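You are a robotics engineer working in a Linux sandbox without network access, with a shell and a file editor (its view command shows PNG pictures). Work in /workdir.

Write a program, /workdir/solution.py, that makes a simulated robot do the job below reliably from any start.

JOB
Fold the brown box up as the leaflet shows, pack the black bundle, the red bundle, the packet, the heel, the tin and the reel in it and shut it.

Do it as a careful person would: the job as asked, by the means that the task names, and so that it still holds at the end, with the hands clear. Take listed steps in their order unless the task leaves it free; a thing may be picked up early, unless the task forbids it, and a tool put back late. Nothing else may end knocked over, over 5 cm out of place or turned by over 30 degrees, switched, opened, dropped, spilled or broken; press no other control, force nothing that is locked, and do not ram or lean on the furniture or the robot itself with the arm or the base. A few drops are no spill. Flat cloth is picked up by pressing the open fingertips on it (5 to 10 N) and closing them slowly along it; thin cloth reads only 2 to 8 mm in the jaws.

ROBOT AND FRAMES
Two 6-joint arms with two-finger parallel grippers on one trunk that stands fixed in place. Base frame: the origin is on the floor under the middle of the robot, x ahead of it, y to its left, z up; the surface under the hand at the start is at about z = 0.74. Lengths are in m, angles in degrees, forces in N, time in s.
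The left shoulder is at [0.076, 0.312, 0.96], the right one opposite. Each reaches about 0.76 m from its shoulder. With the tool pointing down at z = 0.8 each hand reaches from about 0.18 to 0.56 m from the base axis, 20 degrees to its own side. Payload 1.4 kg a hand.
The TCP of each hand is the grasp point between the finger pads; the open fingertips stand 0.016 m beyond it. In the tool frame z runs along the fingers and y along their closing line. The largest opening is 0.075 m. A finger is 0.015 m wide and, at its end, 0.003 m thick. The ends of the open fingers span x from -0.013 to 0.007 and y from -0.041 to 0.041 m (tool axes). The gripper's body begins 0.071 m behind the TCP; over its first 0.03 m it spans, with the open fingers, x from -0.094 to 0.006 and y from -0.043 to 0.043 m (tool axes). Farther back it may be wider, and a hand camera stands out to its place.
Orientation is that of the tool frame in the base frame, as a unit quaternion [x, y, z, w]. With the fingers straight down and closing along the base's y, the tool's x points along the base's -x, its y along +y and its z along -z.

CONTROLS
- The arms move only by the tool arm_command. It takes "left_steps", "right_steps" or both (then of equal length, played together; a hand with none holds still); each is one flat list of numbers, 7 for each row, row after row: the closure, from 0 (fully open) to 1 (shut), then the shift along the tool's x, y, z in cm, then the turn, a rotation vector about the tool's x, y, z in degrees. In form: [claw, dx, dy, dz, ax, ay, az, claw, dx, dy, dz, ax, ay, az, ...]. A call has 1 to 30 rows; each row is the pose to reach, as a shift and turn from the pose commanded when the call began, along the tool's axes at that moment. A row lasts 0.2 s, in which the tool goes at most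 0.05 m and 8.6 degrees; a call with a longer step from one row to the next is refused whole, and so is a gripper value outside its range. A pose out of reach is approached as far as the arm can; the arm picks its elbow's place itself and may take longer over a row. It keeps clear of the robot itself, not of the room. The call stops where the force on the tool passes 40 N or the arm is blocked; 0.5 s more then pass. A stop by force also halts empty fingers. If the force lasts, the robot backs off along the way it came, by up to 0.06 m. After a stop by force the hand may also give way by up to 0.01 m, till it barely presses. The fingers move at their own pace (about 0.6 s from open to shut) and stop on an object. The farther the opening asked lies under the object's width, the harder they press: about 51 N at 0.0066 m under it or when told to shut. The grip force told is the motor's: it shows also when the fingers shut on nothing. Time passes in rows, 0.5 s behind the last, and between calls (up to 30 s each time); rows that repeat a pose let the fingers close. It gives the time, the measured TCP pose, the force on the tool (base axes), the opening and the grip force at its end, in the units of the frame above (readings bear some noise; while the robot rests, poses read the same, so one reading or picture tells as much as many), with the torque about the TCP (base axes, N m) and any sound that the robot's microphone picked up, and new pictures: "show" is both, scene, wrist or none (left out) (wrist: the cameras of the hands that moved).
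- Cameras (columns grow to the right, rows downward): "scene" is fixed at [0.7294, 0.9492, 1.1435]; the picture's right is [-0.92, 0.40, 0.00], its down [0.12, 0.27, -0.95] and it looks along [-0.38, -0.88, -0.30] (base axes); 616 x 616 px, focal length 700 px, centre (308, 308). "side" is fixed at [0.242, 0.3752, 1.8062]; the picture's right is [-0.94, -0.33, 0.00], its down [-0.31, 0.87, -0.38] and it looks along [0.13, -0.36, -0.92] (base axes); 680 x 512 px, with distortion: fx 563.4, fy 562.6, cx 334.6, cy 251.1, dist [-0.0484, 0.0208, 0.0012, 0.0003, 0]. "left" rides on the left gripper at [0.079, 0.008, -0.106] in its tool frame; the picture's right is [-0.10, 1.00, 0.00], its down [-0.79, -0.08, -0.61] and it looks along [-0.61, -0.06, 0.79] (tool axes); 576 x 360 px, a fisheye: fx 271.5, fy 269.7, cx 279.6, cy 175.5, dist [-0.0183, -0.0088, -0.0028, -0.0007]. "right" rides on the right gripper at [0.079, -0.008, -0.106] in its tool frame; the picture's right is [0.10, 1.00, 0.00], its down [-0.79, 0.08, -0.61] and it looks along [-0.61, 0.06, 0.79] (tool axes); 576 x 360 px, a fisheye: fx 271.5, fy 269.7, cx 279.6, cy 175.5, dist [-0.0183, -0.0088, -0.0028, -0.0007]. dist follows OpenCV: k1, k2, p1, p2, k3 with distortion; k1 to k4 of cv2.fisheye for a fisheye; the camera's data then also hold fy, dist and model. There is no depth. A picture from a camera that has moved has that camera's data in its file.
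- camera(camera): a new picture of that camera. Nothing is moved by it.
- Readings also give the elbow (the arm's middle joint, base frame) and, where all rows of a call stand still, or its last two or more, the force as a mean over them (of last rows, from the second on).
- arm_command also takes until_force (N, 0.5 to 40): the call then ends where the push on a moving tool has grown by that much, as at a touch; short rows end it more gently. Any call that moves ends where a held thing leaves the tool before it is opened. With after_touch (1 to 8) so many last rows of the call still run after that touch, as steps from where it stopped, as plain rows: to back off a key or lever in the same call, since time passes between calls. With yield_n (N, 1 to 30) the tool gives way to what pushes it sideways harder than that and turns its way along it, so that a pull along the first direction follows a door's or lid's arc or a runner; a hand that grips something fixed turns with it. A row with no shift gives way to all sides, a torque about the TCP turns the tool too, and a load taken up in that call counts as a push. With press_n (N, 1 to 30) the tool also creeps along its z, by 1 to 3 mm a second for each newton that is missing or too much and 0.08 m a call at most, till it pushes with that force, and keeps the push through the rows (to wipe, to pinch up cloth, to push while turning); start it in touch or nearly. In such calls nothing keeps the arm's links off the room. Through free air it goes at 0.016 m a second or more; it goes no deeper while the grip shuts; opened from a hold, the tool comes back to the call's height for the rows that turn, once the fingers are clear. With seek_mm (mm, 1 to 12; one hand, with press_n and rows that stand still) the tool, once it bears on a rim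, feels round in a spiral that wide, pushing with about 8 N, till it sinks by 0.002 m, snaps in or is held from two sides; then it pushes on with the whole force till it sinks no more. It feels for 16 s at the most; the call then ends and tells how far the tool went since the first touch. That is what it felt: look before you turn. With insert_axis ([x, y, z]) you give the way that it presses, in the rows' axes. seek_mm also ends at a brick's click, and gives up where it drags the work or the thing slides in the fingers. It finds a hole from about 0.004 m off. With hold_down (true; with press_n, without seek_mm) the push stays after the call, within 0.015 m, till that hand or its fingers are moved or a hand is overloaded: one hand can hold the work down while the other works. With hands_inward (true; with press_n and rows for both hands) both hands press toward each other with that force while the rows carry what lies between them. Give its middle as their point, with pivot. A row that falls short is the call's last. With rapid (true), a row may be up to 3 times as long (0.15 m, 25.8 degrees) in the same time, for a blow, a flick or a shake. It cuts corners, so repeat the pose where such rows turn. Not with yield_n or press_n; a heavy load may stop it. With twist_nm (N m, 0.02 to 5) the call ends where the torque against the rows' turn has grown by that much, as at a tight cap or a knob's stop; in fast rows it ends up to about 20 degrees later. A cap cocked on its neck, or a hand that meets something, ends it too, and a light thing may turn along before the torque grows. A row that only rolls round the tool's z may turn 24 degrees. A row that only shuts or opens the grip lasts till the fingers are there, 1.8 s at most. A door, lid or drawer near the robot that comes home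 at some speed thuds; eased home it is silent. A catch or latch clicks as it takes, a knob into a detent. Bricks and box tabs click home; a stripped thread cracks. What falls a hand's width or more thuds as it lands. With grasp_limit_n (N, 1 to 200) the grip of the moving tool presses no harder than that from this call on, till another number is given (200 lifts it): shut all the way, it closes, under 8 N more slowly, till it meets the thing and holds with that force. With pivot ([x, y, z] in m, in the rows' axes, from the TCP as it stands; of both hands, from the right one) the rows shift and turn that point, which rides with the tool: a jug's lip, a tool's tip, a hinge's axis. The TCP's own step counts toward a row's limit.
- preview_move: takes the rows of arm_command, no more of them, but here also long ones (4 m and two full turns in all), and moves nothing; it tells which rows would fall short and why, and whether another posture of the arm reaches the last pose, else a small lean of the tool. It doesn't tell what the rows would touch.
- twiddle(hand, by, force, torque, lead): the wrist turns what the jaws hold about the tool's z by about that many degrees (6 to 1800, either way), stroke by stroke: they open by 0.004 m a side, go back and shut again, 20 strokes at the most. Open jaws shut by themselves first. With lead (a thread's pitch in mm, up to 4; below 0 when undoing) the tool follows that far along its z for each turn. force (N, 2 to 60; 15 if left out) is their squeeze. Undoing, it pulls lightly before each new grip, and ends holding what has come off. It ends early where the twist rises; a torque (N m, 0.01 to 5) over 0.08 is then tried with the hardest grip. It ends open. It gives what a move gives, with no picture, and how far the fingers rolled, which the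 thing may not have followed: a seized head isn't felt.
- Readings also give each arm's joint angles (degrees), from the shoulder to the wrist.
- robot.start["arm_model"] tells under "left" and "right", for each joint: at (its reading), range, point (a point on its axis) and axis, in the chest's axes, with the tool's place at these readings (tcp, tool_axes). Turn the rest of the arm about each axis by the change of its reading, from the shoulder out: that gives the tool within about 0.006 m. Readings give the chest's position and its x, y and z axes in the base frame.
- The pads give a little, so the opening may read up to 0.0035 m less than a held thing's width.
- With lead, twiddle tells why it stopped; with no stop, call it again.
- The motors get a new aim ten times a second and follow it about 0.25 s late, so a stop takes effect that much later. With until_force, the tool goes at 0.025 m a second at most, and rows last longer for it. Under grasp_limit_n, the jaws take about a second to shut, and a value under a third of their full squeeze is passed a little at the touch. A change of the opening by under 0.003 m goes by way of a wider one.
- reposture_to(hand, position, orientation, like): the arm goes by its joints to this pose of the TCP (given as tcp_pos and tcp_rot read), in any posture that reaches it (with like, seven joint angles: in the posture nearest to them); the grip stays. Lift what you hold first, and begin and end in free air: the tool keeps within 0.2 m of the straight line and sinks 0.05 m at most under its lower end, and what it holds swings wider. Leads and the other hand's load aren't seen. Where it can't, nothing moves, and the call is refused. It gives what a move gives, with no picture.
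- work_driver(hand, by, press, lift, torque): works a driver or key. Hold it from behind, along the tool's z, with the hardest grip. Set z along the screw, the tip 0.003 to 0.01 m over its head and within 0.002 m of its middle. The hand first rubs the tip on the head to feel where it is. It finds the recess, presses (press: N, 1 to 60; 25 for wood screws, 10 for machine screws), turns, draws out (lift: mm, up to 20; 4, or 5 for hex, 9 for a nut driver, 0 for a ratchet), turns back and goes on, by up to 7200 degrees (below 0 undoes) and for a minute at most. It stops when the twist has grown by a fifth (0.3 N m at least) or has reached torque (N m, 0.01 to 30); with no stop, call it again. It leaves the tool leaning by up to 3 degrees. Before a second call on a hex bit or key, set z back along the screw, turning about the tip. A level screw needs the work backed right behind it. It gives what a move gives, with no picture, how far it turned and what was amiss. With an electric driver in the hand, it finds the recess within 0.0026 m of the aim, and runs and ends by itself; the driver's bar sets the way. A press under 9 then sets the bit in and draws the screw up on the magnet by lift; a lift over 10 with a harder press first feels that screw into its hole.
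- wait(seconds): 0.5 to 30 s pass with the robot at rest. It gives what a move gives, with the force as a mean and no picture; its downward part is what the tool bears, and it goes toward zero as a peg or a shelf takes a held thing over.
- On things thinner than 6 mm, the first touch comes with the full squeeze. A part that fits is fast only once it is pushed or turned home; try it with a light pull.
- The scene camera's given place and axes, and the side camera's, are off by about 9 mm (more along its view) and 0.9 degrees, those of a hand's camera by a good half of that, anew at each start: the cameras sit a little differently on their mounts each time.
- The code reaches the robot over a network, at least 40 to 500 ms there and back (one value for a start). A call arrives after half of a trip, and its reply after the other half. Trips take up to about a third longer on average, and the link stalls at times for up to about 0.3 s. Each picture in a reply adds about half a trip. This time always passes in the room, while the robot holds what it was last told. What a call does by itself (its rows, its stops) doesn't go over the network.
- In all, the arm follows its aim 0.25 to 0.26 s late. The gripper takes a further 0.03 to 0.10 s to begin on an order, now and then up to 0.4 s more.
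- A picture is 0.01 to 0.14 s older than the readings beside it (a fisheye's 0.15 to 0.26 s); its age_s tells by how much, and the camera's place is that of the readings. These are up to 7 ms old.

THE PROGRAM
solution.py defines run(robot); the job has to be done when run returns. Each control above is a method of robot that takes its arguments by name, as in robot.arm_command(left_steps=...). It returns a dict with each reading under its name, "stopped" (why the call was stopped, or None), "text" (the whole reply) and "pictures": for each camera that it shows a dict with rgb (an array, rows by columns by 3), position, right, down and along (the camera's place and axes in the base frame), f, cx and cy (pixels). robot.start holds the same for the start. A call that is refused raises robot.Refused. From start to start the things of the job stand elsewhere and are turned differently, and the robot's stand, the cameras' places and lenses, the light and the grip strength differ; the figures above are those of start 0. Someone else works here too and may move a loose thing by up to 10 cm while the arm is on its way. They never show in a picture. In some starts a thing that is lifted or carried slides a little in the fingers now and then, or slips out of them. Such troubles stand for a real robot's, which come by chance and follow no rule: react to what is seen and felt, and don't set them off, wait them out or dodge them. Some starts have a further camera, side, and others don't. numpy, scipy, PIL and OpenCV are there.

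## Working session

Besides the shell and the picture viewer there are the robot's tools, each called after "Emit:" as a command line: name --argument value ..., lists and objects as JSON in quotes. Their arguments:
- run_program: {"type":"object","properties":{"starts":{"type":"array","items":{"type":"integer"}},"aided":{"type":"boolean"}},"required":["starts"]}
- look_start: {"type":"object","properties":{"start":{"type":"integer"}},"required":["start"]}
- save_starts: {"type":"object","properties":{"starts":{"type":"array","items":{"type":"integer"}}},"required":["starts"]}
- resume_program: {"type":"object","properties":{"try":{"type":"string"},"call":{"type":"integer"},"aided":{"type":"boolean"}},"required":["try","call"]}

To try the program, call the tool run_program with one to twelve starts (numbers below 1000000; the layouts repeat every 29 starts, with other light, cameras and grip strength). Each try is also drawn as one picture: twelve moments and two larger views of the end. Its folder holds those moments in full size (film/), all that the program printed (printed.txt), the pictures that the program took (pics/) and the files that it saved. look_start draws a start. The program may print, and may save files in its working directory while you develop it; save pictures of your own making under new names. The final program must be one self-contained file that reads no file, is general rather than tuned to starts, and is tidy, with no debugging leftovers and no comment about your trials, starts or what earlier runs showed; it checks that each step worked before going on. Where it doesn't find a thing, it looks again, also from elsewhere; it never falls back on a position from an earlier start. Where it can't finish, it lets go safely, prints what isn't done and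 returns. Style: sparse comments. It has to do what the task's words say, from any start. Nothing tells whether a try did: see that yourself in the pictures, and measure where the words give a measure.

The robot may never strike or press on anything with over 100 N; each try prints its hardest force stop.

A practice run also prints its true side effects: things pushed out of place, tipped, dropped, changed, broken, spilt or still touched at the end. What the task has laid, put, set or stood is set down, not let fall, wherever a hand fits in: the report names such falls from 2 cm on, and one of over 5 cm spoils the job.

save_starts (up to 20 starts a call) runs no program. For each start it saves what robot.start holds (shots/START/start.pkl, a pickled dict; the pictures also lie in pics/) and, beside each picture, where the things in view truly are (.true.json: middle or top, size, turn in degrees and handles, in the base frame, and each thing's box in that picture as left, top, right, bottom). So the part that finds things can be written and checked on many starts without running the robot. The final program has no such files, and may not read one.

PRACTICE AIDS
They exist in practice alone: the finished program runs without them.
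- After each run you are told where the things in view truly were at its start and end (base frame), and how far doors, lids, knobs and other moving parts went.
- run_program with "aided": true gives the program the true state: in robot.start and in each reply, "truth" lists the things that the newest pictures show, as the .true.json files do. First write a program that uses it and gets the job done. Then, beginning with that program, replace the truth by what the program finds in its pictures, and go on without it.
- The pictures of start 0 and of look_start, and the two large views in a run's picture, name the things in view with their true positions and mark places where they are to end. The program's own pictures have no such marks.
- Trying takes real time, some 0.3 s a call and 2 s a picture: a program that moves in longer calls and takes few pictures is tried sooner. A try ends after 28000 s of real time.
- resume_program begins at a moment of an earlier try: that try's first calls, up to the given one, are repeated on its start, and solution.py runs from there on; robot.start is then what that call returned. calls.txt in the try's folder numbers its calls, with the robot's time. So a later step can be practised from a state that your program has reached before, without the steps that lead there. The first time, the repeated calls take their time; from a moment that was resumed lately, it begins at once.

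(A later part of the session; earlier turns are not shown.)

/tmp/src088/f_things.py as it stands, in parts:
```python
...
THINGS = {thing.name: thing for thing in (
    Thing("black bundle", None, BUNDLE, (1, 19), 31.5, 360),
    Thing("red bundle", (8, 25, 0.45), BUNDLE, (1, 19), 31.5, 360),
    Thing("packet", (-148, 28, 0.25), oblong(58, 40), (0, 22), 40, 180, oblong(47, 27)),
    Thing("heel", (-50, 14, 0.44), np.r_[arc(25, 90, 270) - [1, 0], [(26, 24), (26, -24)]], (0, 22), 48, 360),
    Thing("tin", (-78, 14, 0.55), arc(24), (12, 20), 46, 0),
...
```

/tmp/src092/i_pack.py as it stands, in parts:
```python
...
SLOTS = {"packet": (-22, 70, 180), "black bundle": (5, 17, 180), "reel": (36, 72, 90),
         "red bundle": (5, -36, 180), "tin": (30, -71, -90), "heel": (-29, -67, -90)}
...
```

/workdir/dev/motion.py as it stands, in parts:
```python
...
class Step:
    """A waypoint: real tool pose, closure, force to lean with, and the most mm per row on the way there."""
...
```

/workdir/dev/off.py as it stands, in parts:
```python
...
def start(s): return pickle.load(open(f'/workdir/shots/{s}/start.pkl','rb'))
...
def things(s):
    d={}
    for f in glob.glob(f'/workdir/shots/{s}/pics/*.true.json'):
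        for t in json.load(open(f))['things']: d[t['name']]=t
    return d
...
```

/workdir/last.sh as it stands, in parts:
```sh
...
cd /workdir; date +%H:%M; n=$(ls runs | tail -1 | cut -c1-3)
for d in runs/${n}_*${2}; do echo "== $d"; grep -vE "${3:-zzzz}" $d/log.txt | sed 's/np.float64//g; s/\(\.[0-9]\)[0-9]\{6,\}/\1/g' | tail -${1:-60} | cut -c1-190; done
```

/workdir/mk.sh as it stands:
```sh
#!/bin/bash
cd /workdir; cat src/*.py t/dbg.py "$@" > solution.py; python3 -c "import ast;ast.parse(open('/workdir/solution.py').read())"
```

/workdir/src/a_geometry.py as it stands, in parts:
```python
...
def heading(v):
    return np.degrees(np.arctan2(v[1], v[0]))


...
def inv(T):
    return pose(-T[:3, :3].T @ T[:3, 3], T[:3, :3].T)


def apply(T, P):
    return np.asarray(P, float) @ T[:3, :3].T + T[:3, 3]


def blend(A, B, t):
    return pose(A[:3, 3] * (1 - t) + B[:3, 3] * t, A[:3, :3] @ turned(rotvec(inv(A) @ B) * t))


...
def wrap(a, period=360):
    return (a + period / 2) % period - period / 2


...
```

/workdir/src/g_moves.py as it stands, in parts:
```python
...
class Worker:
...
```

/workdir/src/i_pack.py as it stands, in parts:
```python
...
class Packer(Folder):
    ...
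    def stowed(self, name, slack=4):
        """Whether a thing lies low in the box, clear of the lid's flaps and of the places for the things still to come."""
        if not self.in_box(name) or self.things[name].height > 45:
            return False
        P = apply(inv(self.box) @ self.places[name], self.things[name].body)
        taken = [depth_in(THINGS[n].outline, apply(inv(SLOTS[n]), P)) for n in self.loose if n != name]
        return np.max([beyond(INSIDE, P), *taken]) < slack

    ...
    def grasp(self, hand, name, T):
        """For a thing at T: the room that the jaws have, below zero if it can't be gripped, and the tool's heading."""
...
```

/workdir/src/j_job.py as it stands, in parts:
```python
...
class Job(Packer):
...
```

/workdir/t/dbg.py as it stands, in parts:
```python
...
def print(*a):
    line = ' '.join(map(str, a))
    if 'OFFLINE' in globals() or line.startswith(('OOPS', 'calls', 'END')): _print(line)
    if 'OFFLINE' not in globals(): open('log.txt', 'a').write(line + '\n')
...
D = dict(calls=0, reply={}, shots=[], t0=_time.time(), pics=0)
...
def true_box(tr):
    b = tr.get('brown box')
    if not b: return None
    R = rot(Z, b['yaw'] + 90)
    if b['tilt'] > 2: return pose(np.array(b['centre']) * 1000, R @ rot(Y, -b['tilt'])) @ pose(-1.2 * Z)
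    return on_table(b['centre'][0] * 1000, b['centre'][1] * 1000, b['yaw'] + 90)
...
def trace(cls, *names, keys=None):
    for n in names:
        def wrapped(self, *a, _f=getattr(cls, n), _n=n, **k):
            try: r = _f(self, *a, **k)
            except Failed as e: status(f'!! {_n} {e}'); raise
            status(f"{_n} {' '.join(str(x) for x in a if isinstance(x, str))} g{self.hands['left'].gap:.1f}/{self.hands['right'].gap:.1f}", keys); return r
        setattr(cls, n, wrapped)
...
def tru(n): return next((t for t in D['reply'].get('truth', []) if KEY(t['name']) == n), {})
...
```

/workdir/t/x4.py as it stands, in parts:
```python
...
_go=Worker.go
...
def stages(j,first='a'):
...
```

```bash
cd /workdir && cat t/dbg.py; grep -h "packed" runs/094_*/log.txt runs/092_*/log.txt | sed 's/array//; s/np.float64//g' | sort | awk '{$1="";print}' | cut -c1-90 | awk 'NR%3==0'
```

```text
import pickle, time as _time
_print = print
def print(*a):
    line = ' '.join(map(str, a))
    if 'OFFLINE' in globals() or line.startswith(('OOPS', 'calls', 'END')): _print(line)
    if 'OFFLINE' not in globals(): open('log.txt', 'a').write(line + '\n')
np.set_printoptions(precision=1, suppress=True, linewidth=190)
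SHORT = lambda n: n.replace('brown box ', '').replace('right ', 'R').replace('left ', 'L').replace('front ', 'f').replace('back ', 'b').replace('lid ', 'l').replace(' ', '')
KEY = lambda n: (lambda k: {'front wall': 'front', 'wall top': 'top', 'inner wall': 'inner', 'back wall': 'back', 'lid flap': 'flap'}.get(k, k))(n.replace('brown box ', '').replace('lid wing', 'wing'))
D = dict(calls=0, reply={}, shots=[], t0=_time.time(), pics=0)
_call = Rig.call
def _call2(self, control, **a):
    r = _call(self, control, **a); D['calls'] += 1; D['reply'] = r
    if control != 'camera': open('replies.txt', 'a').write(f"#{D['calls']} {control} " + ' | '.join(l for l in r['text'].split('\n') if not l.startswith(('chest', 'left_elbow', 'right_elbow', 'truth')) and 'torque' not in l and '_rot' not in l)[:1200] + '\n')
    if control == 'reposture_to': print('   RESYNC', D['calls'], a['hand'])
    if control == 'wait':
        if r['stopped']: print('   WAITSTOP', r['stopped'])
        status('   waited', ('side', 'ear') if not self.clicks else ('wing', 'lid', 'back wall', 'flap'))
    for l in r['text'].split('\n'):
        if 'heard' in l: print('   SOUND', D['calls'], l[:120])
    return r
Rig.call = _call2
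_picture = Rig.picture
def _picture2(self, name):
    p = _picture(self, name); r = D['reply']; D['pics'] += 1
    p.call = D['calls']; p.truth = {t['name']: t for t in r.get('truth', [])}
    D['shots'].append(dict(call=D['calls'], hand=name, T=p.T, q=p.q, way=p.way, gap=p.gap, truth=p.truth, told=self.hands[name].told, data={k: v for k, v in r['pictures'][name].items() if k != 'rgb'}, hands={h: (H.T, H.gap) for h, H in self.hands.items()}))
    return p
Rig.picture = _picture2
_send = Rig.send
def _send2(self, rows, *a):
    r = _send(self, rows, *a); short = [l for l in r['text'].split('\n') if 'out of reach' in l]
    if r['stopped'] or short: print('   STOP', D['calls'], list(rows[0]), str(r['stopped'] or short[0][58:])[:80], *[(self.hands[n].tip - [0, 0, TABLE]).round() for n in rows[0]]); return r
    for n in rows[0]:
        H = self.hands[n]; d = apart(H.sent, H.told)
        if np.linalg.norm(H.push) < 0.5 and (d[0] > 24 or d[1] > 7) and len(rows) < 30: print('   OFF', D['calls'], n, '%.0f mm %.1f deg' % d, H.q)
    return r
Rig.send = _send2
def finish():
    pickle.dump(D['shots'], open('shots.pkl', 'wb'))
    print('calls', D['calls'], 'pics', D['pics'], 'real %.0f' % (_time.time() - D['t0']), 'cpu %.0f' % _time.process_time(), 'start', _time.strftime('%H:%M:%S', _time.gmtime(D['t0'])))
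def true_box(tr):
    b = tr.get('brown box')
    if not b: return None
    R = rot(Z, b['yaw'] + 90)
    if b['tilt'] > 2: return pose(np.array(b['centre']) * 1000, R @ rot(Y, -b['tilt'])) @ pose(-1.2 * Z)
    return on_table(b['centre'][0] * 1000, b['centre'][1] * 1000, b['yaw'] + 90)
TR = {}
def status(tag='', keys=None):
    tr = {t['name']: t for t in D['reply'].get('truth', [])}; b = tr.get('brown box')
    print(f"#{D['calls']}", tag, b and f"({b['centre'][0]*1000:.0f},{b['centre'][1]*1000:.0f}) y{b['yaw']+90:.0f} t{b['tilt']}", ' '.join(f"{SHORT(KEY(n))}={t['now']:.0f}" for n, t in tr.items() if 'now' in t and abs(t['now']) > 2.5 and (keys is None or any(k in KEY(n) for k in keys))))
_look = Worker.look
def _look2(self, *a, **k):
    import sys
    n0 = len(D['shots']); prior = (self.box, dict(self.angles), dict(self.doubt))
    s = _look(self, *a, **k); tr = {}
    for p in s.pictures: tr.update(p.truth)
    for sh in D['shots'][n0:]: sh.update(look=(n0, prior, k), by=sys._getframe(1).f_code.co_name, cal={h: (H.mount, H.arm.error, self.white[h]) for h, H in self.hands.items()})
    B = true_box(tr); e = ''
    if B is not None:
        D.setdefault('M', self.box @ inv(B)); E = inv(D['M'] @ B) @ self.box
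        e = f"box err {E[:3,3].round().astype(int).tolist()} {heading(E[:3,0]):.0f}"
    A = {KEY(n): t['now'] for n, t in tr.items() if 'now' in t}
    print(f"#{D['calls']} look {sys._getframe(1).f_code.co_name} {''.join(p.hand[0] for p in s.pictures)} n{s.matched} s{s.share:.2f} {e}", ' '.join(f"{SHORT(n)}={A[n]:.0f}({self.angles[n]-A[n]:+.0f}{'?'*int(s.doubt[n]>4)})" for n in HINGES if n in A and (abs(self.angles[n] - A[n]) > 4 or prior[2][n] > 6)))
    return s
Worker.look = _look2
def trace(cls, *names, keys=None):
    for n in names:
        def wrapped(self, *a, _f=getattr(cls, n), _n=n, **k):
            try: r = _f(self, *a, **k)
            except Failed as e: status(f'!! {_n} {e}'); raise
            status(f"{_n} {' '.join(str(x) for x in a if isinstance(x, str))} g{self.hands['left'].gap:.1f}/{self.hands['right'].gap:.1f}", keys); return r
        setattr(cls, n, wrapped)
def save(j, name):
    r = j.rig.robot; j.rig.robot = None; pickle.dump(({k: v for k, v in vars(j).items() if k not in ('rig', 'hands')}, j.rig.clicks, {h: ({k: v for k, v in vars(H).items() if k != 'arm'}, vars(H.arm)) for h, H in j.hands.items()}, D.get('M')), open(name + '.pkl', 'wb')); j.rig.robot = r
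    print('== saved', name, 'at call', D['calls'], 't', D['reply'].get('time_s'))
def restore(cls, robot, path):
    import glob
    a, clicks, hands, D['M'] = pickle.load(open(glob.glob(f'/workdir/runs/{path}.pkl')[0], 'rb'))
    j = cls.__new__(cls); vars(j).update(a); j.rig = Rig.__new__(Rig); j.rig.robot, j.rig.clicks, j.rig.still = robot, clicks, False; j.hands = j.rig.hands = {}
    for h, (u, v) in hands.items():
        H = Hand.__new__(Hand); vars(H).update(u); H.arm = Arm.__new__(Arm); vars(H.arm).update(v); j.hands[h] = H; q = H.q; H.read(robot.start)
        if np.abs(q - H.q).max() > 2: print('restore mismatch', h, H.q - q)
    return j
def oops(e):
    import traceback
    print('OOPS', repr(e)[:200], [f'{f.name}:{f.lineno}' for f in traceback.extract_tb(e.__traceback__) if f.name != 'wrapped'][-6:])
def snap(j, *cams):
    for c in cams: j.rig.call('camera', camera=c)
def tru(n): return next((t for t in D['reply'].get('truth', []) if KEY(t['name']) == n), {})
def see(j, *names):
    got = {}
    for c in ('side', 'scene', 'left', 'right'):
        if all(n in got for n in names): break
        try: j.rig.call('camera', camera=c)
        except Exception: continue
        got.update({KEY(t['name']): t.get('now') for t in D['reply'].get('truth', [])})
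    return [got.get(n) for n in names]
def watch_push(every=4):
    po = Worker.push_over
    def po2(s, hand, panel, spot, *a, **k):
        go = Worker.go; par = PANELS[panel][0]
        def go2(s, h, *st, **k):
            for i in range(0, len(st), every):
                go(s, h, *st[i:i + every], **k); e, w = see(s, panel, par); H = s.hands[h]
                F = frames({**s.angles, panel: e or 0, par: w or 0})[panel]; L = apply(inv(s.frame(h) @ F), H.tip) * MIRROR[h]
                print('     ', SHORT(panel), e, 'wall', w, 'tip on blank', L, 'lag', s.frame(h)[:3, :3].T @ (H.tip - apply(H.goal, TIP)), 'F %.1f' % np.linalg.norm(H.push))
        Worker.go = go2
        try: po(s, hand, panel, spot, *a, **k)
        finally: Worker.go = go
    Worker.push_over = po2
 black bundle in_box True seen [ 5. 18. -0.] true (([ 2., 19., 13.]), 0)
 black bundle in_box True seen [ 8. 16. 0.] true (([ 5., 16., 13.]), 0)
 black bundle in_box True seen [ 9. 18. -0.] true (([ 5., 18., 13.]), 0)
 black bundle in_box True seen [10. 16. 0.] true (([ 8., 17., 13.]), 0)
 black bundle in_box True seen [11. 15. -0.] true (([ 7., 16., 13.]), 0)
 black bundle in_box True seen [11. 17. -0.] true (([ 7., 18., 13.]), 0)
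 heel in_box True seen [-23. -65. 0.] true (([-26., -67., 14.]), 0)
 heel in_box True seen [-26. -67. 0.] true (([-29., -66., 14.]), 0)
 heel in_box True seen [-27. -63. 0.] true (([-28., -66., 14.]), 0)
 heel in_box True seen [-27. -66. -0.] true (([-31., -65., 14.]), 0)
 heel in_box True seen [-28. -68. 0.] true (([-29., -71., 14.]), 0)
 heel in_box True seen [-29. -63. 0.] true (([-31., -69., 14.]), 0)
 heel in_box True seen [-30. -70. 0.] true (([-30., -73., 14.]), 0)
 packet in_box True seen [-14. 67. 0.] true (([-19., 69., 14.]), 0)
 packet in_box True seen [-15. 68. 0.] true (([-19., 69., 14.]), 0)
 packet in_box True seen [-16. 68. 0.] true (([-21., 69., 14.]), 0)
 packet in_box True seen [-17. 69. 0.] true (([-22., 69., 14.]), 0)
 packet in_box True seen [-18. 68. 0.] true (([-23., 71., 14.]), 0)
 packet in_box True seen [-20. 70. 0.] true (([-23., 70., 14.]), 0)
 packet in_box True seen [-25. 69. 0.] true (([-30., 69., 14.]), 0)
 red bundle in_box True seen [ 7. -16. -0.] true (([ 6., -16., 13.]), 0)
 red bundle in_box True seen [ 8. -18. -0.] true (([ 6., -18., 13.]), 0)
 red bundle in_box True seen [ 9. -15. 0.] true (([ 8., -16., 13.]), 0)
 red bundle in_box True seen [ 9. -16. -0.] true (([ 7., -17., 13.]), 0)
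 red bundle in_box True seen [ 10. -13. -0.] true (([ 7., -13., 13.]), 0)
 red bundle in_box True seen [ 11. -14. -0.] true (([ 8., -14., 13.]), 0)
 reel in_box True seen [31. 68. 0.] true (([29., 69., 18.]), 0)
 reel in_box True seen [34. 66. -0.] true (([32., 68., 18.]), 0)
 reel in_box True seen [35. 64. -0.] true (([32., 65., 18.]), 0)
 reel in_box True seen [36. 71. -0.] true (([35., 72., 18.]), 0)
 reel in_box True seen [37. 69. -0.] true (([34., 70., 18.]), 0)
 reel in_box True seen [39. 65. 0.] true (([34., 66., 18.]), 0)
 reel in_box True seen [41. 63. -0.] true (([40., 63., 18.]), 0)
 tin in_box True seen [ 25. -64. -0.] true (([ 25., -66., 13.]), 0)
 tin in_box True seen [ 26. -63. 0.] true (([ 25., -66., 13.]), 0)
 tin in_box True seen [ 26. -68. -0.] true (([ 26., -69., 13.]), 0)
 tin in_box True seen [ 28. -63. -0.] true (([ 28., -64., 13.]), 0)
 tin in_box True seen [ 28. -68. -0.] true (([ 27., -70., 13.]), 0)
 tin in_box True seen [ 29. -66. -0.] true (([ 29., -67., 13.]), 0)
 tin in_box True seen [ 31. -70. -0.] true (([ 30., -71., 13.]), 0)
```

```bash
cd /workdir && cat > t/x7.py <<'EOF'
# practice only: lets two things go in mid carry, to exercise the recovery
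DROPS={}
_g4=Worker.go
def _go4(s,h,*st,**k):
    f=sys._getframe(1)
    if f.f_code.co_name=='travel' and sys._getframe(2).f_code.co_name=='set_down' and len(st)==3 and sys._getframe(2).f_locals['over']>70:
        n=sys._getframe(2).f_locals['name']
        if n in DROPS:
            t=DROPS.pop(n);M=blend(st[0].T,st[1].T,t);g=s.hands[h].gap
            _go(s,h,st[0],Step(M,pace=40,swing=True),Step(None,g+8,rows=2),Step(st[1].T,g+8,pace=40,swing=True),Step(None,g+8,rows=2),Step(st[2].T,0,pace=10,rows=5));print('  DROPPED',n,'%.2f'%t,D['calls']);return
    _go(s,h,*st,**k)
Worker.go=_go4
def _where(s,n):
    t=tru(n);B=true_box({u['name']:u for u in D['reply'].get('truth',[])})
    T=s.places.get(n)
    return f"{n} look {([THINGS[n]]+[t for t in FALLEN if t.name==n]).index(s.things[n])} seen {None if T is None else (apply(inv(s.box),T[:3,3])[:2].round(),round(heading((inv(s.box)@T)[:3,0])))} true {t and B is not None and (apply(inv(B),np.array(t['centre'])*1000).round(),round(wrap(t['yaw']-heading(B[:3,0]))),t['tilt'])}".replace('array','')
_gl3=Packer.glance
def _gl4(s,h,n,*a):
    r=_gl3(s,h,n,*a);print('   glance',D['calls'],sys._getframe(1).f_code.co_name,_where(s,n),'stowed',r and s.stowed(n),'room',r and round(s.grasp(h,n,s.places[n])[0]));return r
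Packer.glance=_gl4
_fi=Packer.find
def _fi2(s,names,*a):
    _fi(s,names,*a)
    if len(names)<6:
        for n in names: print('   find',D['calls'],_where(s,n),'stowed',s.stowed(n))
Packer.find=_fi2
trace(Packer,'make_way',keys=())
MAXREC=12
def run(robot):
    g=np.random.default_rng(int(1e4*sum(robot.start['left_tcp_pos'])))
    for n in g.choice(list(SLOTS),2,replace=False): DROPS[str(n)]=g.uniform(.35,.95)
    print('drops',DROPS);stages(Job(robot))
EOF
timeout 500 python3 t/d3.py "[(355,-30)]" 2>&1 | tail -5; ./mk.sh t/x4.py t/x7.py
```

```text
    j.places={n:on_table(x,np.sign(SLOTS[n][1])*230) for n,x in zip(SLOTS,(720,320,480,320,700,480))}
                ~~~~~~~~^^^^^^^^^^^^^^^^^^^^^^^^^^^^
  File "<string>", line 68, in on_table
  File "<string>", line 54, in pose
ValueError: setting an array element with a sequence. The requested array would exceed the maximum number of dimension of 1.
```

```bash
cd /workdir && sed -i 's/SLOTS\[n\]\[1\]/SLOTS[n][1,3]/g' t/d3.py && timeout 500 python3 t/d3.py "[(355,-30)]" 2>&1 | tail -5 | cut -c1-400
```

```text
FAILED close the lid does not stay shut
355 -30 {'r:shift_box<flap_in': (5, 5)}
```

Emit:
run_program --starts '[0,13,14,20,2,6,9,12,16,17,22,26]' --aided true

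```text
start 0: the program ran to its end; ended at 168 s after 114 calls; force stops 0; side effects: none; picture: runs/097_start0/film.png
truly, at the start (base frame, m): brown box middle [0.304, 0.002, 0.741], turned -93.0 degrees; black bundle middle [0.366, 0.256, 0.75], turned 17.0 degrees; brown box inside top [0.306, 0.002, 0.743], turned -93.0 degrees; red bundle middle [0.257, -0.262, 0.75], turned -96.0 degrees; packet middle [0.507, 0.242, 0.751], turned 58.0 degrees; heel middle [0.569, -0.205, 0.751], turned -49.0 degrees; tin middle [0.361, -0.246, 0.75], turned -85.0 degrees; reel middle [0.651, 0.275, 0.755], turned 37.0 degrees; brown box right side middle [0.298, -0.129, 0.741], turned to 0.0 degrees (shut 90.0, open 0.0); brown box right front ear middle [0.193, -0.124, 0.741], turned to -0.0 degrees (shut 90.0, open 0.0); brown box right back ear middle [0.401, -0.134, 0.741], turned to 0.0 degrees (shut 90.0, open 0.0); brown box front wall middle [0.201, 0.007, 0.741], turned to -0.0 degrees (shut 90.0, open 0.0); brown box back wall middle [0.408, -0.003, 0.741], turned to -0.0 degrees (shut 90.0, open 0.0); brown box wall top middle [0.173, 0.008, 0.741], turned to -0.0 degrees (shut 90.0, open 0.0); brown box right lid wing middle [0.504, -0.129, 0.741], turned to 0.0 degrees (shut 90.0, open 0.0); brown box inner wall middle [0.145, 0.009, 0.741], turned to -0.0 degrees (shut 90.0, open 0.0)
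truly, at the end (base frame, m): brown box middle [0.357, 0.029, 0.742], turned -90.0 degrees; black bundle middle [0.369, 0.288, 0.75], turned 90.0 degrees; brown box inside top [0.359, 0.029, 0.743], turned -90.0 degrees; red bundle middle [0.257, -0.262, 0.75], turned -96.0 degrees; packet middle [0.507, 0.242, 0.751], turned 58.0 degrees; heel middle [0.569, -0.205, 0.751], turned -49.0 degrees; tin middle [0.361, -0.246, 0.75], turned -85.0 degrees; reel middle [0.651, 0.275, 0.755], turned 37.0 degrees; brown box left side middle [0.357, 0.16, 0.742], turned to -0.0 degrees (shut 90.0, open 0.0); brown box left front ear middle [0.252, 0.16, 0.742], turned to 0.0 degrees (shut 90.0, open 0.0); brown box right side middle [0.357, -0.103, 0.742], turned to 0.0 degrees (shut 90.0, open 0.0); brown box left back ear middle [0.46, 0.159, 0.741], turned to 0.0 degrees (shut 90.0, open 0.0); brown box right front ear middle [0.252, -0.102, 0.742], turned to 0.0 degrees (shut 90.0, open 0.0); brown box right back ear middle [0.46, -0.103, 0.741], turned to 0.0 degrees (shut 90.0, open 0.0); brown box front wall middle [0.253, 0.029, 0.742], turned to -0.0 degrees (shut 90.0, open 0.0); brown box wall top middle [0.225, 0.029, 0.741], turned to 0.0 degrees (shut 90.0, open 0.0)
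truly, parts that move: brown box right side turns from 90 (shut) to 0 (open) degrees: 0 at the start, 0 to 0 on the way, 0 at the end; brown box right front ear turns from 90 (shut) to 0 (open) degrees: -0 at the start, -0 to -0 on the way, 0 at the end; brown box right back ear turns from 90 (shut) to 0 (open) degrees: 0 at the start, -0.1 to 0 on the way, 0 at the end; brown box front wall turns from 90 (shut) to 0 (open) degrees: -0 at the start, -0 to -0 on the way, -0 at the end; brown box back wall turns from 90 (shut) to 0 (open) degrees: -0 at the start, -0 to -0 on the way, 0 at the end; brown box wall top turns from 90 (shut) to 0 (open) degrees: -0 at the start, -0 to -0 on the way, 0 at the end; brown box right lid wing turns from 90 (shut) to 0 (open) degrees: 0 at the start, 0 to 0 on the way, 0 at the end; brown box inner wall turns from 90 (shut) to 0 (open) degrees: -0 at the start, -0 to -0 on the way, -0 at the end
OOPS PicklingError("Can't pickle <class '<run_path>.Thing'>: import of module '<run_path>' failed") ['stages:2390', 'save:2309']
calls 114 pics 57 real 276 cpu 15 start 13:38:14

start 13: the program ran to its end; ended at 133 s after 86 calls; force stops 0; side effects: none; picture: runs/097_start13/film.png
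truly, at the start (base frame, m): brown box middle [0.316, 0.055, 0.741], turned -98.0 degrees; black bundle middle [0.276, 0.274, 0.75], turned -156.0 degrees; brown box inside top [0.318, 0.054, 0.743], turned -98.0 degrees; red bundle middle [0.614, -0.212, 0.75], turned 37.0 degrees; packet middle [0.55, 0.284, 0.751], turned 4.0 degrees; heel middle [0.493, -0.164, 0.751], turned -13.0 degrees; tin middle [0.34, -0.16, 0.75], turned 156.0 degrees; reel middle [0.508, 0.22, 0.755], turned -61.0 degrees; yellow duster middle [0.273, -0.577, 0.74]; pink sock middle [0.54, -0.682, 0.743]; brown box left front ear middle [0.231, 0.2, 0.741], turned to -0.0 degrees (shut 90.0, open 0.0); brown box left side middle [0.335, 0.184, 0.741], turned to 0.0 degrees (shut 90.0, open 0.0)
truly, at the end (base frame, m): brown box middle [0.316, 0.055, 0.741], turned -98.0 degrees; black bundle middle [0.276, 0.274, 0.75], turned -156.0 degrees; brown box inside top [0.318, 0.054, 0.743], turned -98.0 degrees; red bundle middle [0.614, -0.212, 0.75], turned 37.0 degrees; packet middle [0.55, 0.284, 0.751], turned 4.0 degrees; heel middle [0.493, -0.164, 0.751], turned -13.0 degrees; tin middle [0.313, -0.167, 0.75], turned -152.0 degrees; reel middle [0.508, 0.22, 0.755], turned -61.0 degrees; brown box right side middle [0.297, -0.075, 0.741], turned to 0.0 degrees (shut 90.0, open 0.0); brown box right back ear middle [0.399, -0.09, 0.741], turned to 0.0 degrees (shut 90.0, open 0.0); brown box right front ear middle [0.193, -0.06, 0.741], turned to -0.0 degrees (shut 90.0, open 0.0); brown box right lid wing middle [0.502, -0.095, 0.741], turned to 0.0 degrees (shut 90.0, open 0.0); brown box back wall middle [0.419, 0.039, 0.741], turned to -0.0 degrees (shut 90.0, open 0.0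); brown box front wall middle [0.214, 0.07, 0.741], turned to -0.0 degrees (shut 90.0, open 0.0); brown box left side middle [0.335, 0.184, 0.741], turned to 0.0 degrees (shut 90.0, open 0.0); brown box wall top middle [0.186, 0.074, 0.741], turned to -0.0 degrees (shut 90.0, open 0.0)
truly, parts that move: brown box left front ear turns from 90 (shut) to 0 (open) degrees: -0 at the start, -0 to -0 on the way, -0 at the end; brown box left side turns from 90 (shut) to 0 (open) degrees: 0 at the start, 0 to 0 on the way, 0 at the end; brown box left back ear turns from 90 (shut) to 0 (open) degrees: 0 at the start, 0 to 0 on the way, 0 at the end; brown box right side turns from 90 (shut) to 0 (open) degrees: 0 at the start, 0 to 0 on the way, 0 at the end; brown box right back ear turns from 90 (shut) to 0 (open) degrees: 0 at the start, 0 to 0 on the way, 0 at the end; brown box front wall turns from 90 (shut) to 0 (open) degrees: -0 at the start, -0 to -0 on the way, -0 at the end; brown box wall top turns from 90 (shut) to 0 (open) degrees: -0 at the start, -0 to -0 on the way, -0 at the end; brown box right front ear turns from 90 (shut) to 0 (open) degrees: -0 at the start, -0 to -0 on the way, -0 at the end
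OOPS TypeError("can't multiply sequence by non-int of type 'numpy.bool'") ['stages:2390', 'prepare:1960', 'tidy:1949', 'set_aside:1890', 'hindrance:1880']
calls 86 pics 41 real 240 cpu 12 start 13:38:40

start 14: the program ran to its end; ended at 243 s after 134 calls; force stops 0; side effects: none; picture: runs/097_start14/film.png
truly, at the start (base frame, m): brown box middle [0.372, -0.05, 0.741], turned -87.0 degrees; black bundle middle [0.31, 0.175, 0.75], turned 49.0 degrees; brown box inside top [0.373, -0.049, 0.743], turned -87.0 degrees; red bundle middle [0.593, -0.351, 0.75], turned 178.0 degrees; packet middle [0.531, 0.132, 0.751], turned 16.0 degrees; heel middle [0.513, -0.257, 0.751], turned 14.0 degrees; tin middle [0.375, -0.325, 0.75], turned 39.0 degrees; reel middle [0.673, 0.118, 0.755], turned 134.0 degrees; yellow duster middle [0.323, -0.677, 0.74]; brown box right front ear middle [0.275, -0.187, 0.741], turned to -0.0 degrees (shut 90.0, open 0.0); brown box right side middle [0.38, -0.18, 0.741], turned to 0.0 degrees (shut 90.0, open 0.0); brown box left front ear middle [0.259, 0.075, 0.741], turned to -0.0 degrees (shut 90.0, open 0.0); brown box left side middle [0.364, 0.081, 0.741], turned to 0.0 degrees (shut 90.0, open 0.0); grey heel lift middle [0.592, 0.63, 0.744], turned -94.0 degrees
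truly, at the end (base frame, m): brown box middle [0.36, -0.027, 0.742], turned -89.0 degrees; black bundle middle [0.3, 0.195, 0.75], turned 20.0 degrees; brown box inside top [0.361, -0.027, 0.743], turned -89.0 degrees; red bundle middle [0.593, -0.351, 0.75], turned 178.0 degrees; packet middle [0.516, 0.194, 0.751], turned 1.0 degrees; heel middle [0.513, -0.257, 0.751], turned 14.0 degrees; tin middle [0.375, -0.325, 0.75], turned 39.0 degrees; reel middle [0.673, 0.118, 0.755], turned 134.0 degrees; brown box right side middle [0.362, -0.158, 0.742], turned to -0.0 degrees (shut 90.0, open 0.0); brown box right front ear middle [0.257, -0.16, 0.742], turned to 0.0 degrees (shut 90.0, open 0.0); brown box right back ear middle [0.465, -0.156, 0.742], turned to 0.0 degrees (shut 90.0, open 0.0); brown box left side middle [0.357, 0.104, 0.742], turned to -0.0 degrees (shut 90.0, open 0.0); brown box left front ear middle [0.252, 0.102, 0.742], turned to 0.0 degrees (shut 90.0, open 0.0); brown box left back ear middle [0.46, 0.106, 0.741], turned to -0.0 degrees (shut 90.0, open 0.0); brown box front wall middle [0.256, -0.029, 0.742], turned to -0.0 degrees (shut 90.0, open 0.0); brown box wall top middle [0.228, -0.03, 0.741], turned to 0.0 degrees (shut 90.0, open 0.0)
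truly, parts that move: brown box right front ear turns from 90 (shut) to 0 (open) degrees: -0 at the start, -0 to -0 on the way, 0 at the end; brown box right side turns from 90 (shut) to 0 (open) degrees: 0 at the start, 0 to 0 on the way, -0 at the end; brown box left front ear turns from 90 (shut) to 0 (open) degrees: -0 at the start, -0 to -0 on the way, 0 at the end; brown box left side turns from 90 (shut) to 0 (open) degrees: 0 at the start, 0 to 0 on the way, -0 at the end; brown box front wall turns from 90 (shut) to 0 (open) degrees: -0 at the start, -0 to -0 on the way, -0 at the end; brown box wall top turns from 90 (shut) to 0 (open) degrees: -0 at the start, -0 to -0 on the way, 0 at the end; brown box right back ear turns from 90 (shut) to 0 (open) degrees: 0 at the start, 0 to 0 on the way, 0 at the end; brown box inner wall turns from 90 (shut) to 0 (open) degrees: -0 at the start, -0 to -0 on the way, -0 at the end
OOPS PicklingError("Can't pickle <class '<run_path>.Thing'>: import of module '<run_path>' failed") ['stages:2390', 'save:2309']
calls 134 pics 59 real 314 cpu 17 start 13:38:13

start 20: the program ran to its end; ended at 212 s after 148 calls; force stops 0; side effects: none; picture: runs/097_start20/film.png
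truly, at the start (base frame, m): brown box middle [0.375, -0.068, 0.741], turned -100.0 degrees; black bundle middle [0.246, 0.162, 0.75], turned 114.0 degrees; brown box inside top [0.377, -0.069, 0.743], turned -100.0 degrees; red bundle middle [0.286, -0.375, 0.75], turned 101.0 degrees; packet middle [0.429, 0.123, 0.751], turned -164.0 degrees; heel middle [0.511, -0.302, 0.751], turned -174.0 degrees; tin middle [0.307, -0.296, 0.75], turned -68.0 degrees; reel middle [0.423, 0.192, 0.755], turned -59.0 degrees; brown box right side middle [0.352, -0.197, 0.741], turned to 0.0 degrees (shut 90.0, open 0.0); brown box right front ear middle [0.249, -0.179, 0.741], turned to -0.0 degrees (shut 90.0, open 0.0); brown box left front ear middle [0.295, 0.079, 0.741], turned to -0.0 degrees (shut 90.0, open 0.0); brown box right back ear middle [0.454, -0.215, 0.741], turned to 0.0 degrees (shut 90.0, open 0.0); brown box wall top middle [0.245, -0.045, 0.741], turned to -0.0 degrees (shut 90.0, open 0.0); brown box front wall middle [0.273, -0.05, 0.741], turned to -0.0 degrees (shut 90.0, open 0.0); brown box inner wall middle [0.219, -0.04, 0.741], turned to -0.0 degrees (shut 90.0, open 0.0); brown box left side middle [0.398, 0.061, 0.741], turned to 0.0 degrees (shut 90.0, open 0.0)
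truly, at the end (base frame, m): brown box middle [0.356, -0.036, 0.742], turned -92.0 degrees; black bundle middle [0.258, 0.195, 0.75], turned 19.0 degrees; brown box inside top [0.357, -0.036, 0.743], turned -92.0 degrees; red bundle middle [0.286, -0.375, 0.75], turned 101.0 degrees; packet middle [0.44, 0.189, 0.751], turned 109.0 degrees; heel middle [0.511, -0.302, 0.751], turned -174.0 degrees; tin middle [0.307, -0.296, 0.75], turned -68.0 degrees; reel middle [0.513, 0.182, 0.755], turned -39.0 degrees; brown box right side middle [0.351, -0.167, 0.742], turned to 0.0 degrees (shut 90.0, open 0.0); brown box right front ear middle [0.246, -0.164, 0.742], turned to 0.0 degrees (shut 90.0, open 0.0); brown box left side middle [0.36, 0.095, 0.742], turned to -0.0 degrees (shut 90.0, open 0.0); brown box right back ear middle [0.455, -0.17, 0.742], turned to 0.0 degrees (shut 90.0, open 0.0); brown box left front ear middle [0.255, 0.098, 0.742], turned to 0.0 degrees (shut 90.0, open 0.0); brown box left back ear middle [0.463, 0.091, 0.742], turned to -0.0 degrees (shut 90.0, open 0.0); brown box front wall middle [0.252, -0.033, 0.742], turned to 0.0 degrees (shut 90.0, open 0.0); brown box wall top middle [0.224, -0.032, 0.742], turned to 0.0 degrees (shut 90.0, open 0.0)
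truly, parts that move: brown box right side turns from 90 (shut) to 0 (open) degrees: 0 at the start, 0 to 0 on the way, 0 at the end; brown box right front ear turns from 90 (shut) to 0 (open) degrees: -0 at the start, -0 to -0 on the way, 0 at the end; brown box left front ear turns from 90 (shut) to 0 (open) degrees: -0 at the start, -0 to -0 on the way, 0 at the end; brown box right back ear turns from 90 (shut) to 0 (open) degrees: 0 at the start, 0 to 0 on the way, 0 at the end; brown box wall top turns from 90 (shut) to 0 (open) degrees: -0 at the start, -0 to -0 on the way, 0 at the end; brown box front wall turns from 90 (shut) to 0 (open) degrees: -0 at the start, -0 to -0 on the way, 0 at the end; brown box inner wall turns from 90 (shut) to 0 (open) degrees: -0 at the start, -0 to -0 on the way, -0 at the end; brown box left side turns from 90 (shut) to 0 (open) degrees: 0 at the start, 0 to 0 on the way, -0 at the end
OOPS PicklingError("Can't pickle <class '<run_path>.Thing'>: import of module '<run_path>' failed") ['stages:2390', 'save:2309']
calls 148 pics 61 real 301 cpu 17 start 13:37:51

start 2: the program ran to its end; ended at 227 s after 135 calls; force stops 0; side effects: none; picture: runs/097_start2/film.png
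truly, at the start (base frame, m): brown box middle [0.409, 0.034, 0.741], turned -59.0 degrees; black bundle middle [0.325, 0.266, 0.75], turned -65.0 degrees; brown box inside top [0.41, 0.035, 0.743], turned -59.0 degrees; red bundle middle [0.308, -0.223, 0.75], turned -178.0 degrees; packet middle [0.697, 0.256, 0.751], turned -81.0 degrees; heel middle [0.626, -0.196, 0.751], turned 1.0 degrees; tin middle [0.503, -0.239, 0.75], turned -160.0 degrees; reel middle [0.445, 0.285, 0.755], turned 174.0 degrees; brown box left back ear middle [0.431, 0.2, 0.741], turned to 0.0 degrees (shut 90.0, open 0.0); brown box left side middle [0.342, 0.147, 0.741], turned to 0.0 degrees (shut 90.0, open 0.0); brown box left lid wing middle [0.524, 0.243, 0.741], turned to 0.0 degrees (shut 90.0, open 0.0); brown box left front ear middle [0.252, 0.094, 0.741], turned to -0.0 degrees (shut 90.0, open 0.0); brown box back wall middle [0.498, 0.087, 0.741], turned to -0.0 degrees (shut 90.0, open 0.0); yellow duster middle [0.373, -0.576, 0.74]; brown box lid middle [0.583, 0.137, 0.741], turned to 0.0 degrees (shut 90.0, open 0.0); brown box front wall middle [0.32, -0.018, 0.741], turned to -0.0 degrees (shut 90.0, open 0.0)
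truly, at the end (base frame, m): brown box middle [0.353, 0.024, 0.742], turned -90.0 degrees; black bundle middle [0.334, 0.286, 0.75], turned -92.0 degrees; brown box inside top [0.355, 0.024, 0.743], turned -90.0 degrees; red bundle middle [0.308, -0.223, 0.75], turned -178.0 degrees; packet middle [0.697, 0.256, 0.751], turned -81.0 degrees; heel middle [0.626, -0.196, 0.751], turned 1.0 degrees; tin middle [0.503, -0.239, 0.75], turned -160.0 degrees; reel middle [0.48, 0.303, 0.755], turned 122.0 degrees; brown box left side middle [0.353, 0.155, 0.742], turned to -0.0 degrees (shut 90.0, open 0.0); brown box left front ear middle [0.248, 0.155, 0.742], turned to 0.0 degrees (shut 90.0, open 0.0); brown box right side middle [0.353, -0.107, 0.742], turned to -0.0 degrees (shut 90.0, open 0.0); brown box left back ear middle [0.457, 0.155, 0.742], turned to -0.0 degrees (shut 90.0, open 0.0); brown box right front ear middle [0.248, -0.107, 0.742], turned to 0.0 degrees (shut 90.0, open 0.0); brown box right back ear middle [0.457, -0.107, 0.742], turned to 0.0 degrees (shut 90.0, open 0.0); brown box front wall middle [0.25, 0.024, 0.742], turned to -0.0 degrees (shut 90.0, open 0.0); brown box left lid wing middle [0.559, 0.145, 0.742], turned to 0.0 degrees (shut 90.0, open 0.0)
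truly, parts that move: brown box left back ear turns from 90 (shut) to 0 (open) degrees: 0 at the start, 0 to 0 on the way, -0 at the end; brown box left side turns from 90 (shut) to 0 (open) degrees: 0 at the start, 0 to 0 on the way, -0 at the end; brown box left lid wing turns from 90 (shut) to 0 (open) degrees: 0 at the start, 0 to 0 on the way, 0 at the end; brown box left front ear turns from 90 (shut) to 0 (open) degrees: -0 at the start, -0 to -0 on the way, 0 at the end; brown box back wall turns from 90 (shut) to 0 (open) degrees: -0 at the start, -0 to -0 on the way, 0 at the end; brown box lid turns from 90 (shut) to 0 (open) degrees: 0 at the start, 0 to 0 on the way, -0 at the end; brown box front wall turns from 90 (shut) to 0 (open) degrees: -0 at the start, -0 to -0 on the way, -0 at the end; brown box right front ear turns from 90 (shut) to 0 (open) degrees: -0 at the start, -0 to -0 on the way, 0 at the end
OOPS PicklingError("Can't pickle <class '<run_path>.Thing'>: import of module '<run_path>' failed") ['stages:2390', 'save:2309']
calls 135 pics 60 real 306 cpu 17 start 13:37:51

start 6: the program ran to its end; ended at 168 s after 113 calls; force stops 0; side effects: none; picture: runs/097_start6/film.png
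truly, at the start (base frame, m): brown box middle [0.373, -0.061, 0.741], turned -88.0 degrees; black bundle middle [0.293, 0.175, 0.75], turned 0.0 degrees; brown box inside top [0.375, -0.061, 0.743], turned -88.0 degrees; red bundle middle [0.227, -0.31, 0.75], turned -134.0 degrees; packet middle [0.394, 0.253, 0.751], turned 173.0 degrees; heel middle [0.452, -0.282, 0.751], turned 110.0 degrees; tin middle [0.352, -0.281, 0.75], turned 88.0 degrees; reel middle [0.513, 0.194, 0.755], turned -148.0 degrees; brown box left front ear middle [0.265, 0.067, 0.741], turned to -0.0 degrees (shut 90.0, open 0.0); brown box left side middle [0.37, 0.07, 0.741], turned to 0.0 degrees (shut 90.0, open 0.0); brown box left back ear middle [0.473, 0.073, 0.741], turned to 0.0 degrees (shut 90.0, open 0.0); brown box front wall middle [0.269, -0.064, 0.741], turned to -0.0 degrees (shut 90.0, open 0.0); brown box wall top middle [0.242, -0.065, 0.741], turned to -0.0 degrees (shut 90.0, open 0.0); brown box inner wall middle [0.214, -0.065, 0.741], turned to -0.0 degrees (shut 90.0, open 0.0); yellow duster middle [0.273, -0.626, 0.74]; brown box back wall middle [0.477, -0.058, 0.741], turned to -0.0 degrees (shut 90.0, open 0.0)
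truly, at the end (base frame, m): brown box middle [0.351, -0.023, 0.742], turned -91.0 degrees; black bundle middle [0.29, 0.202, 0.75], turned 19.0 degrees; brown box inside top [0.353, -0.023, 0.743], turned -91.0 degrees; red bundle middle [0.227, -0.31, 0.75], turned -134.0 degrees; packet middle [0.394, 0.253, 0.751], turned 173.0 degrees; heel middle [0.452, -0.282, 0.751], turned 110.0 degrees; tin middle [0.352, -0.281, 0.75], turned 88.0 degrees; reel middle [0.513, 0.194, 0.755], turned -148.0 degrees; brown box right side middle [0.349, -0.154, 0.741], turned to -0.0 degrees (shut 90.0, open 0.0); brown box right front ear middle [0.244, -0.152, 0.742], turned to 0.0 degrees (shut 90.0, open 0.0); brown box left side middle [0.353, 0.109, 0.741], turned to -0.0 degrees (shut 90.0, open 0.0); brown box left front ear middle [0.248, 0.11, 0.742], turned to 0.0 degrees (shut 90.0, open 0.0); brown box right back ear middle [0.452, -0.155, 0.742], turned to 0.0 degrees (shut 90.0, open 0.0); brown box left back ear middle [0.456, 0.107, 0.741], turned to -0.0 degrees (shut 90.0, open 0.0); brown box front wall middle [0.247, -0.021, 0.742], turned to 0.0 degrees (shut 90.0, open 0.0); brown box wall top middle [0.22, -0.021, 0.742], turned to -0.0 degrees (shut 90.0, open 0.0)
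truly, parts that move: brown box left front ear turns from 90 (shut) to 0 (open) degrees: -0 at the start, -0 to -0 on the way, 0 at the end; brown box left side turns from 90 (shut) to 0 (open) degrees: 0 at the start, 0 to 0 on the way, -0 at the end; brown box left back ear turns from 90 (shut) to 0 (open) degrees: 0 at the start, 0 to 0 on the way, -0 at the end; brown box front wall turns from 90 (shut) to 0 (open) degrees: -0 at the start, -0 to -0 on the way, 0 at the end; brown box wall top turns from 90 (shut) to 0 (open) degrees: -0 at the start, -0 to -0 on the way, -0 at the end; brown box inner wall turns from 90 (shut) to 0 (open) degrees: -0 at the start, -0 to -0 on the way, -0 at the end; brown box back wall turns from 90 (shut) to 0 (open) degrees: -0 at the start, -0 to -0 on the way, 0 at the end; brown box right front ear turns from 90 (shut) to 0 (open) degrees: -0 at the start, -0 to -0 on the way, 0 at the end
OOPS PicklingError("Can't pickle <class '<run_path>.Thing'>: import of module '<run_path>' failed") ['stages:2390', 'save:2309']
calls 113 pics 57 real 284 cpu 16 start 13:38:39

start 9: the program ran to its end; ended at 163 s after 113 calls; force stops 0; side effects: none; picture: runs/097_start9/film.png
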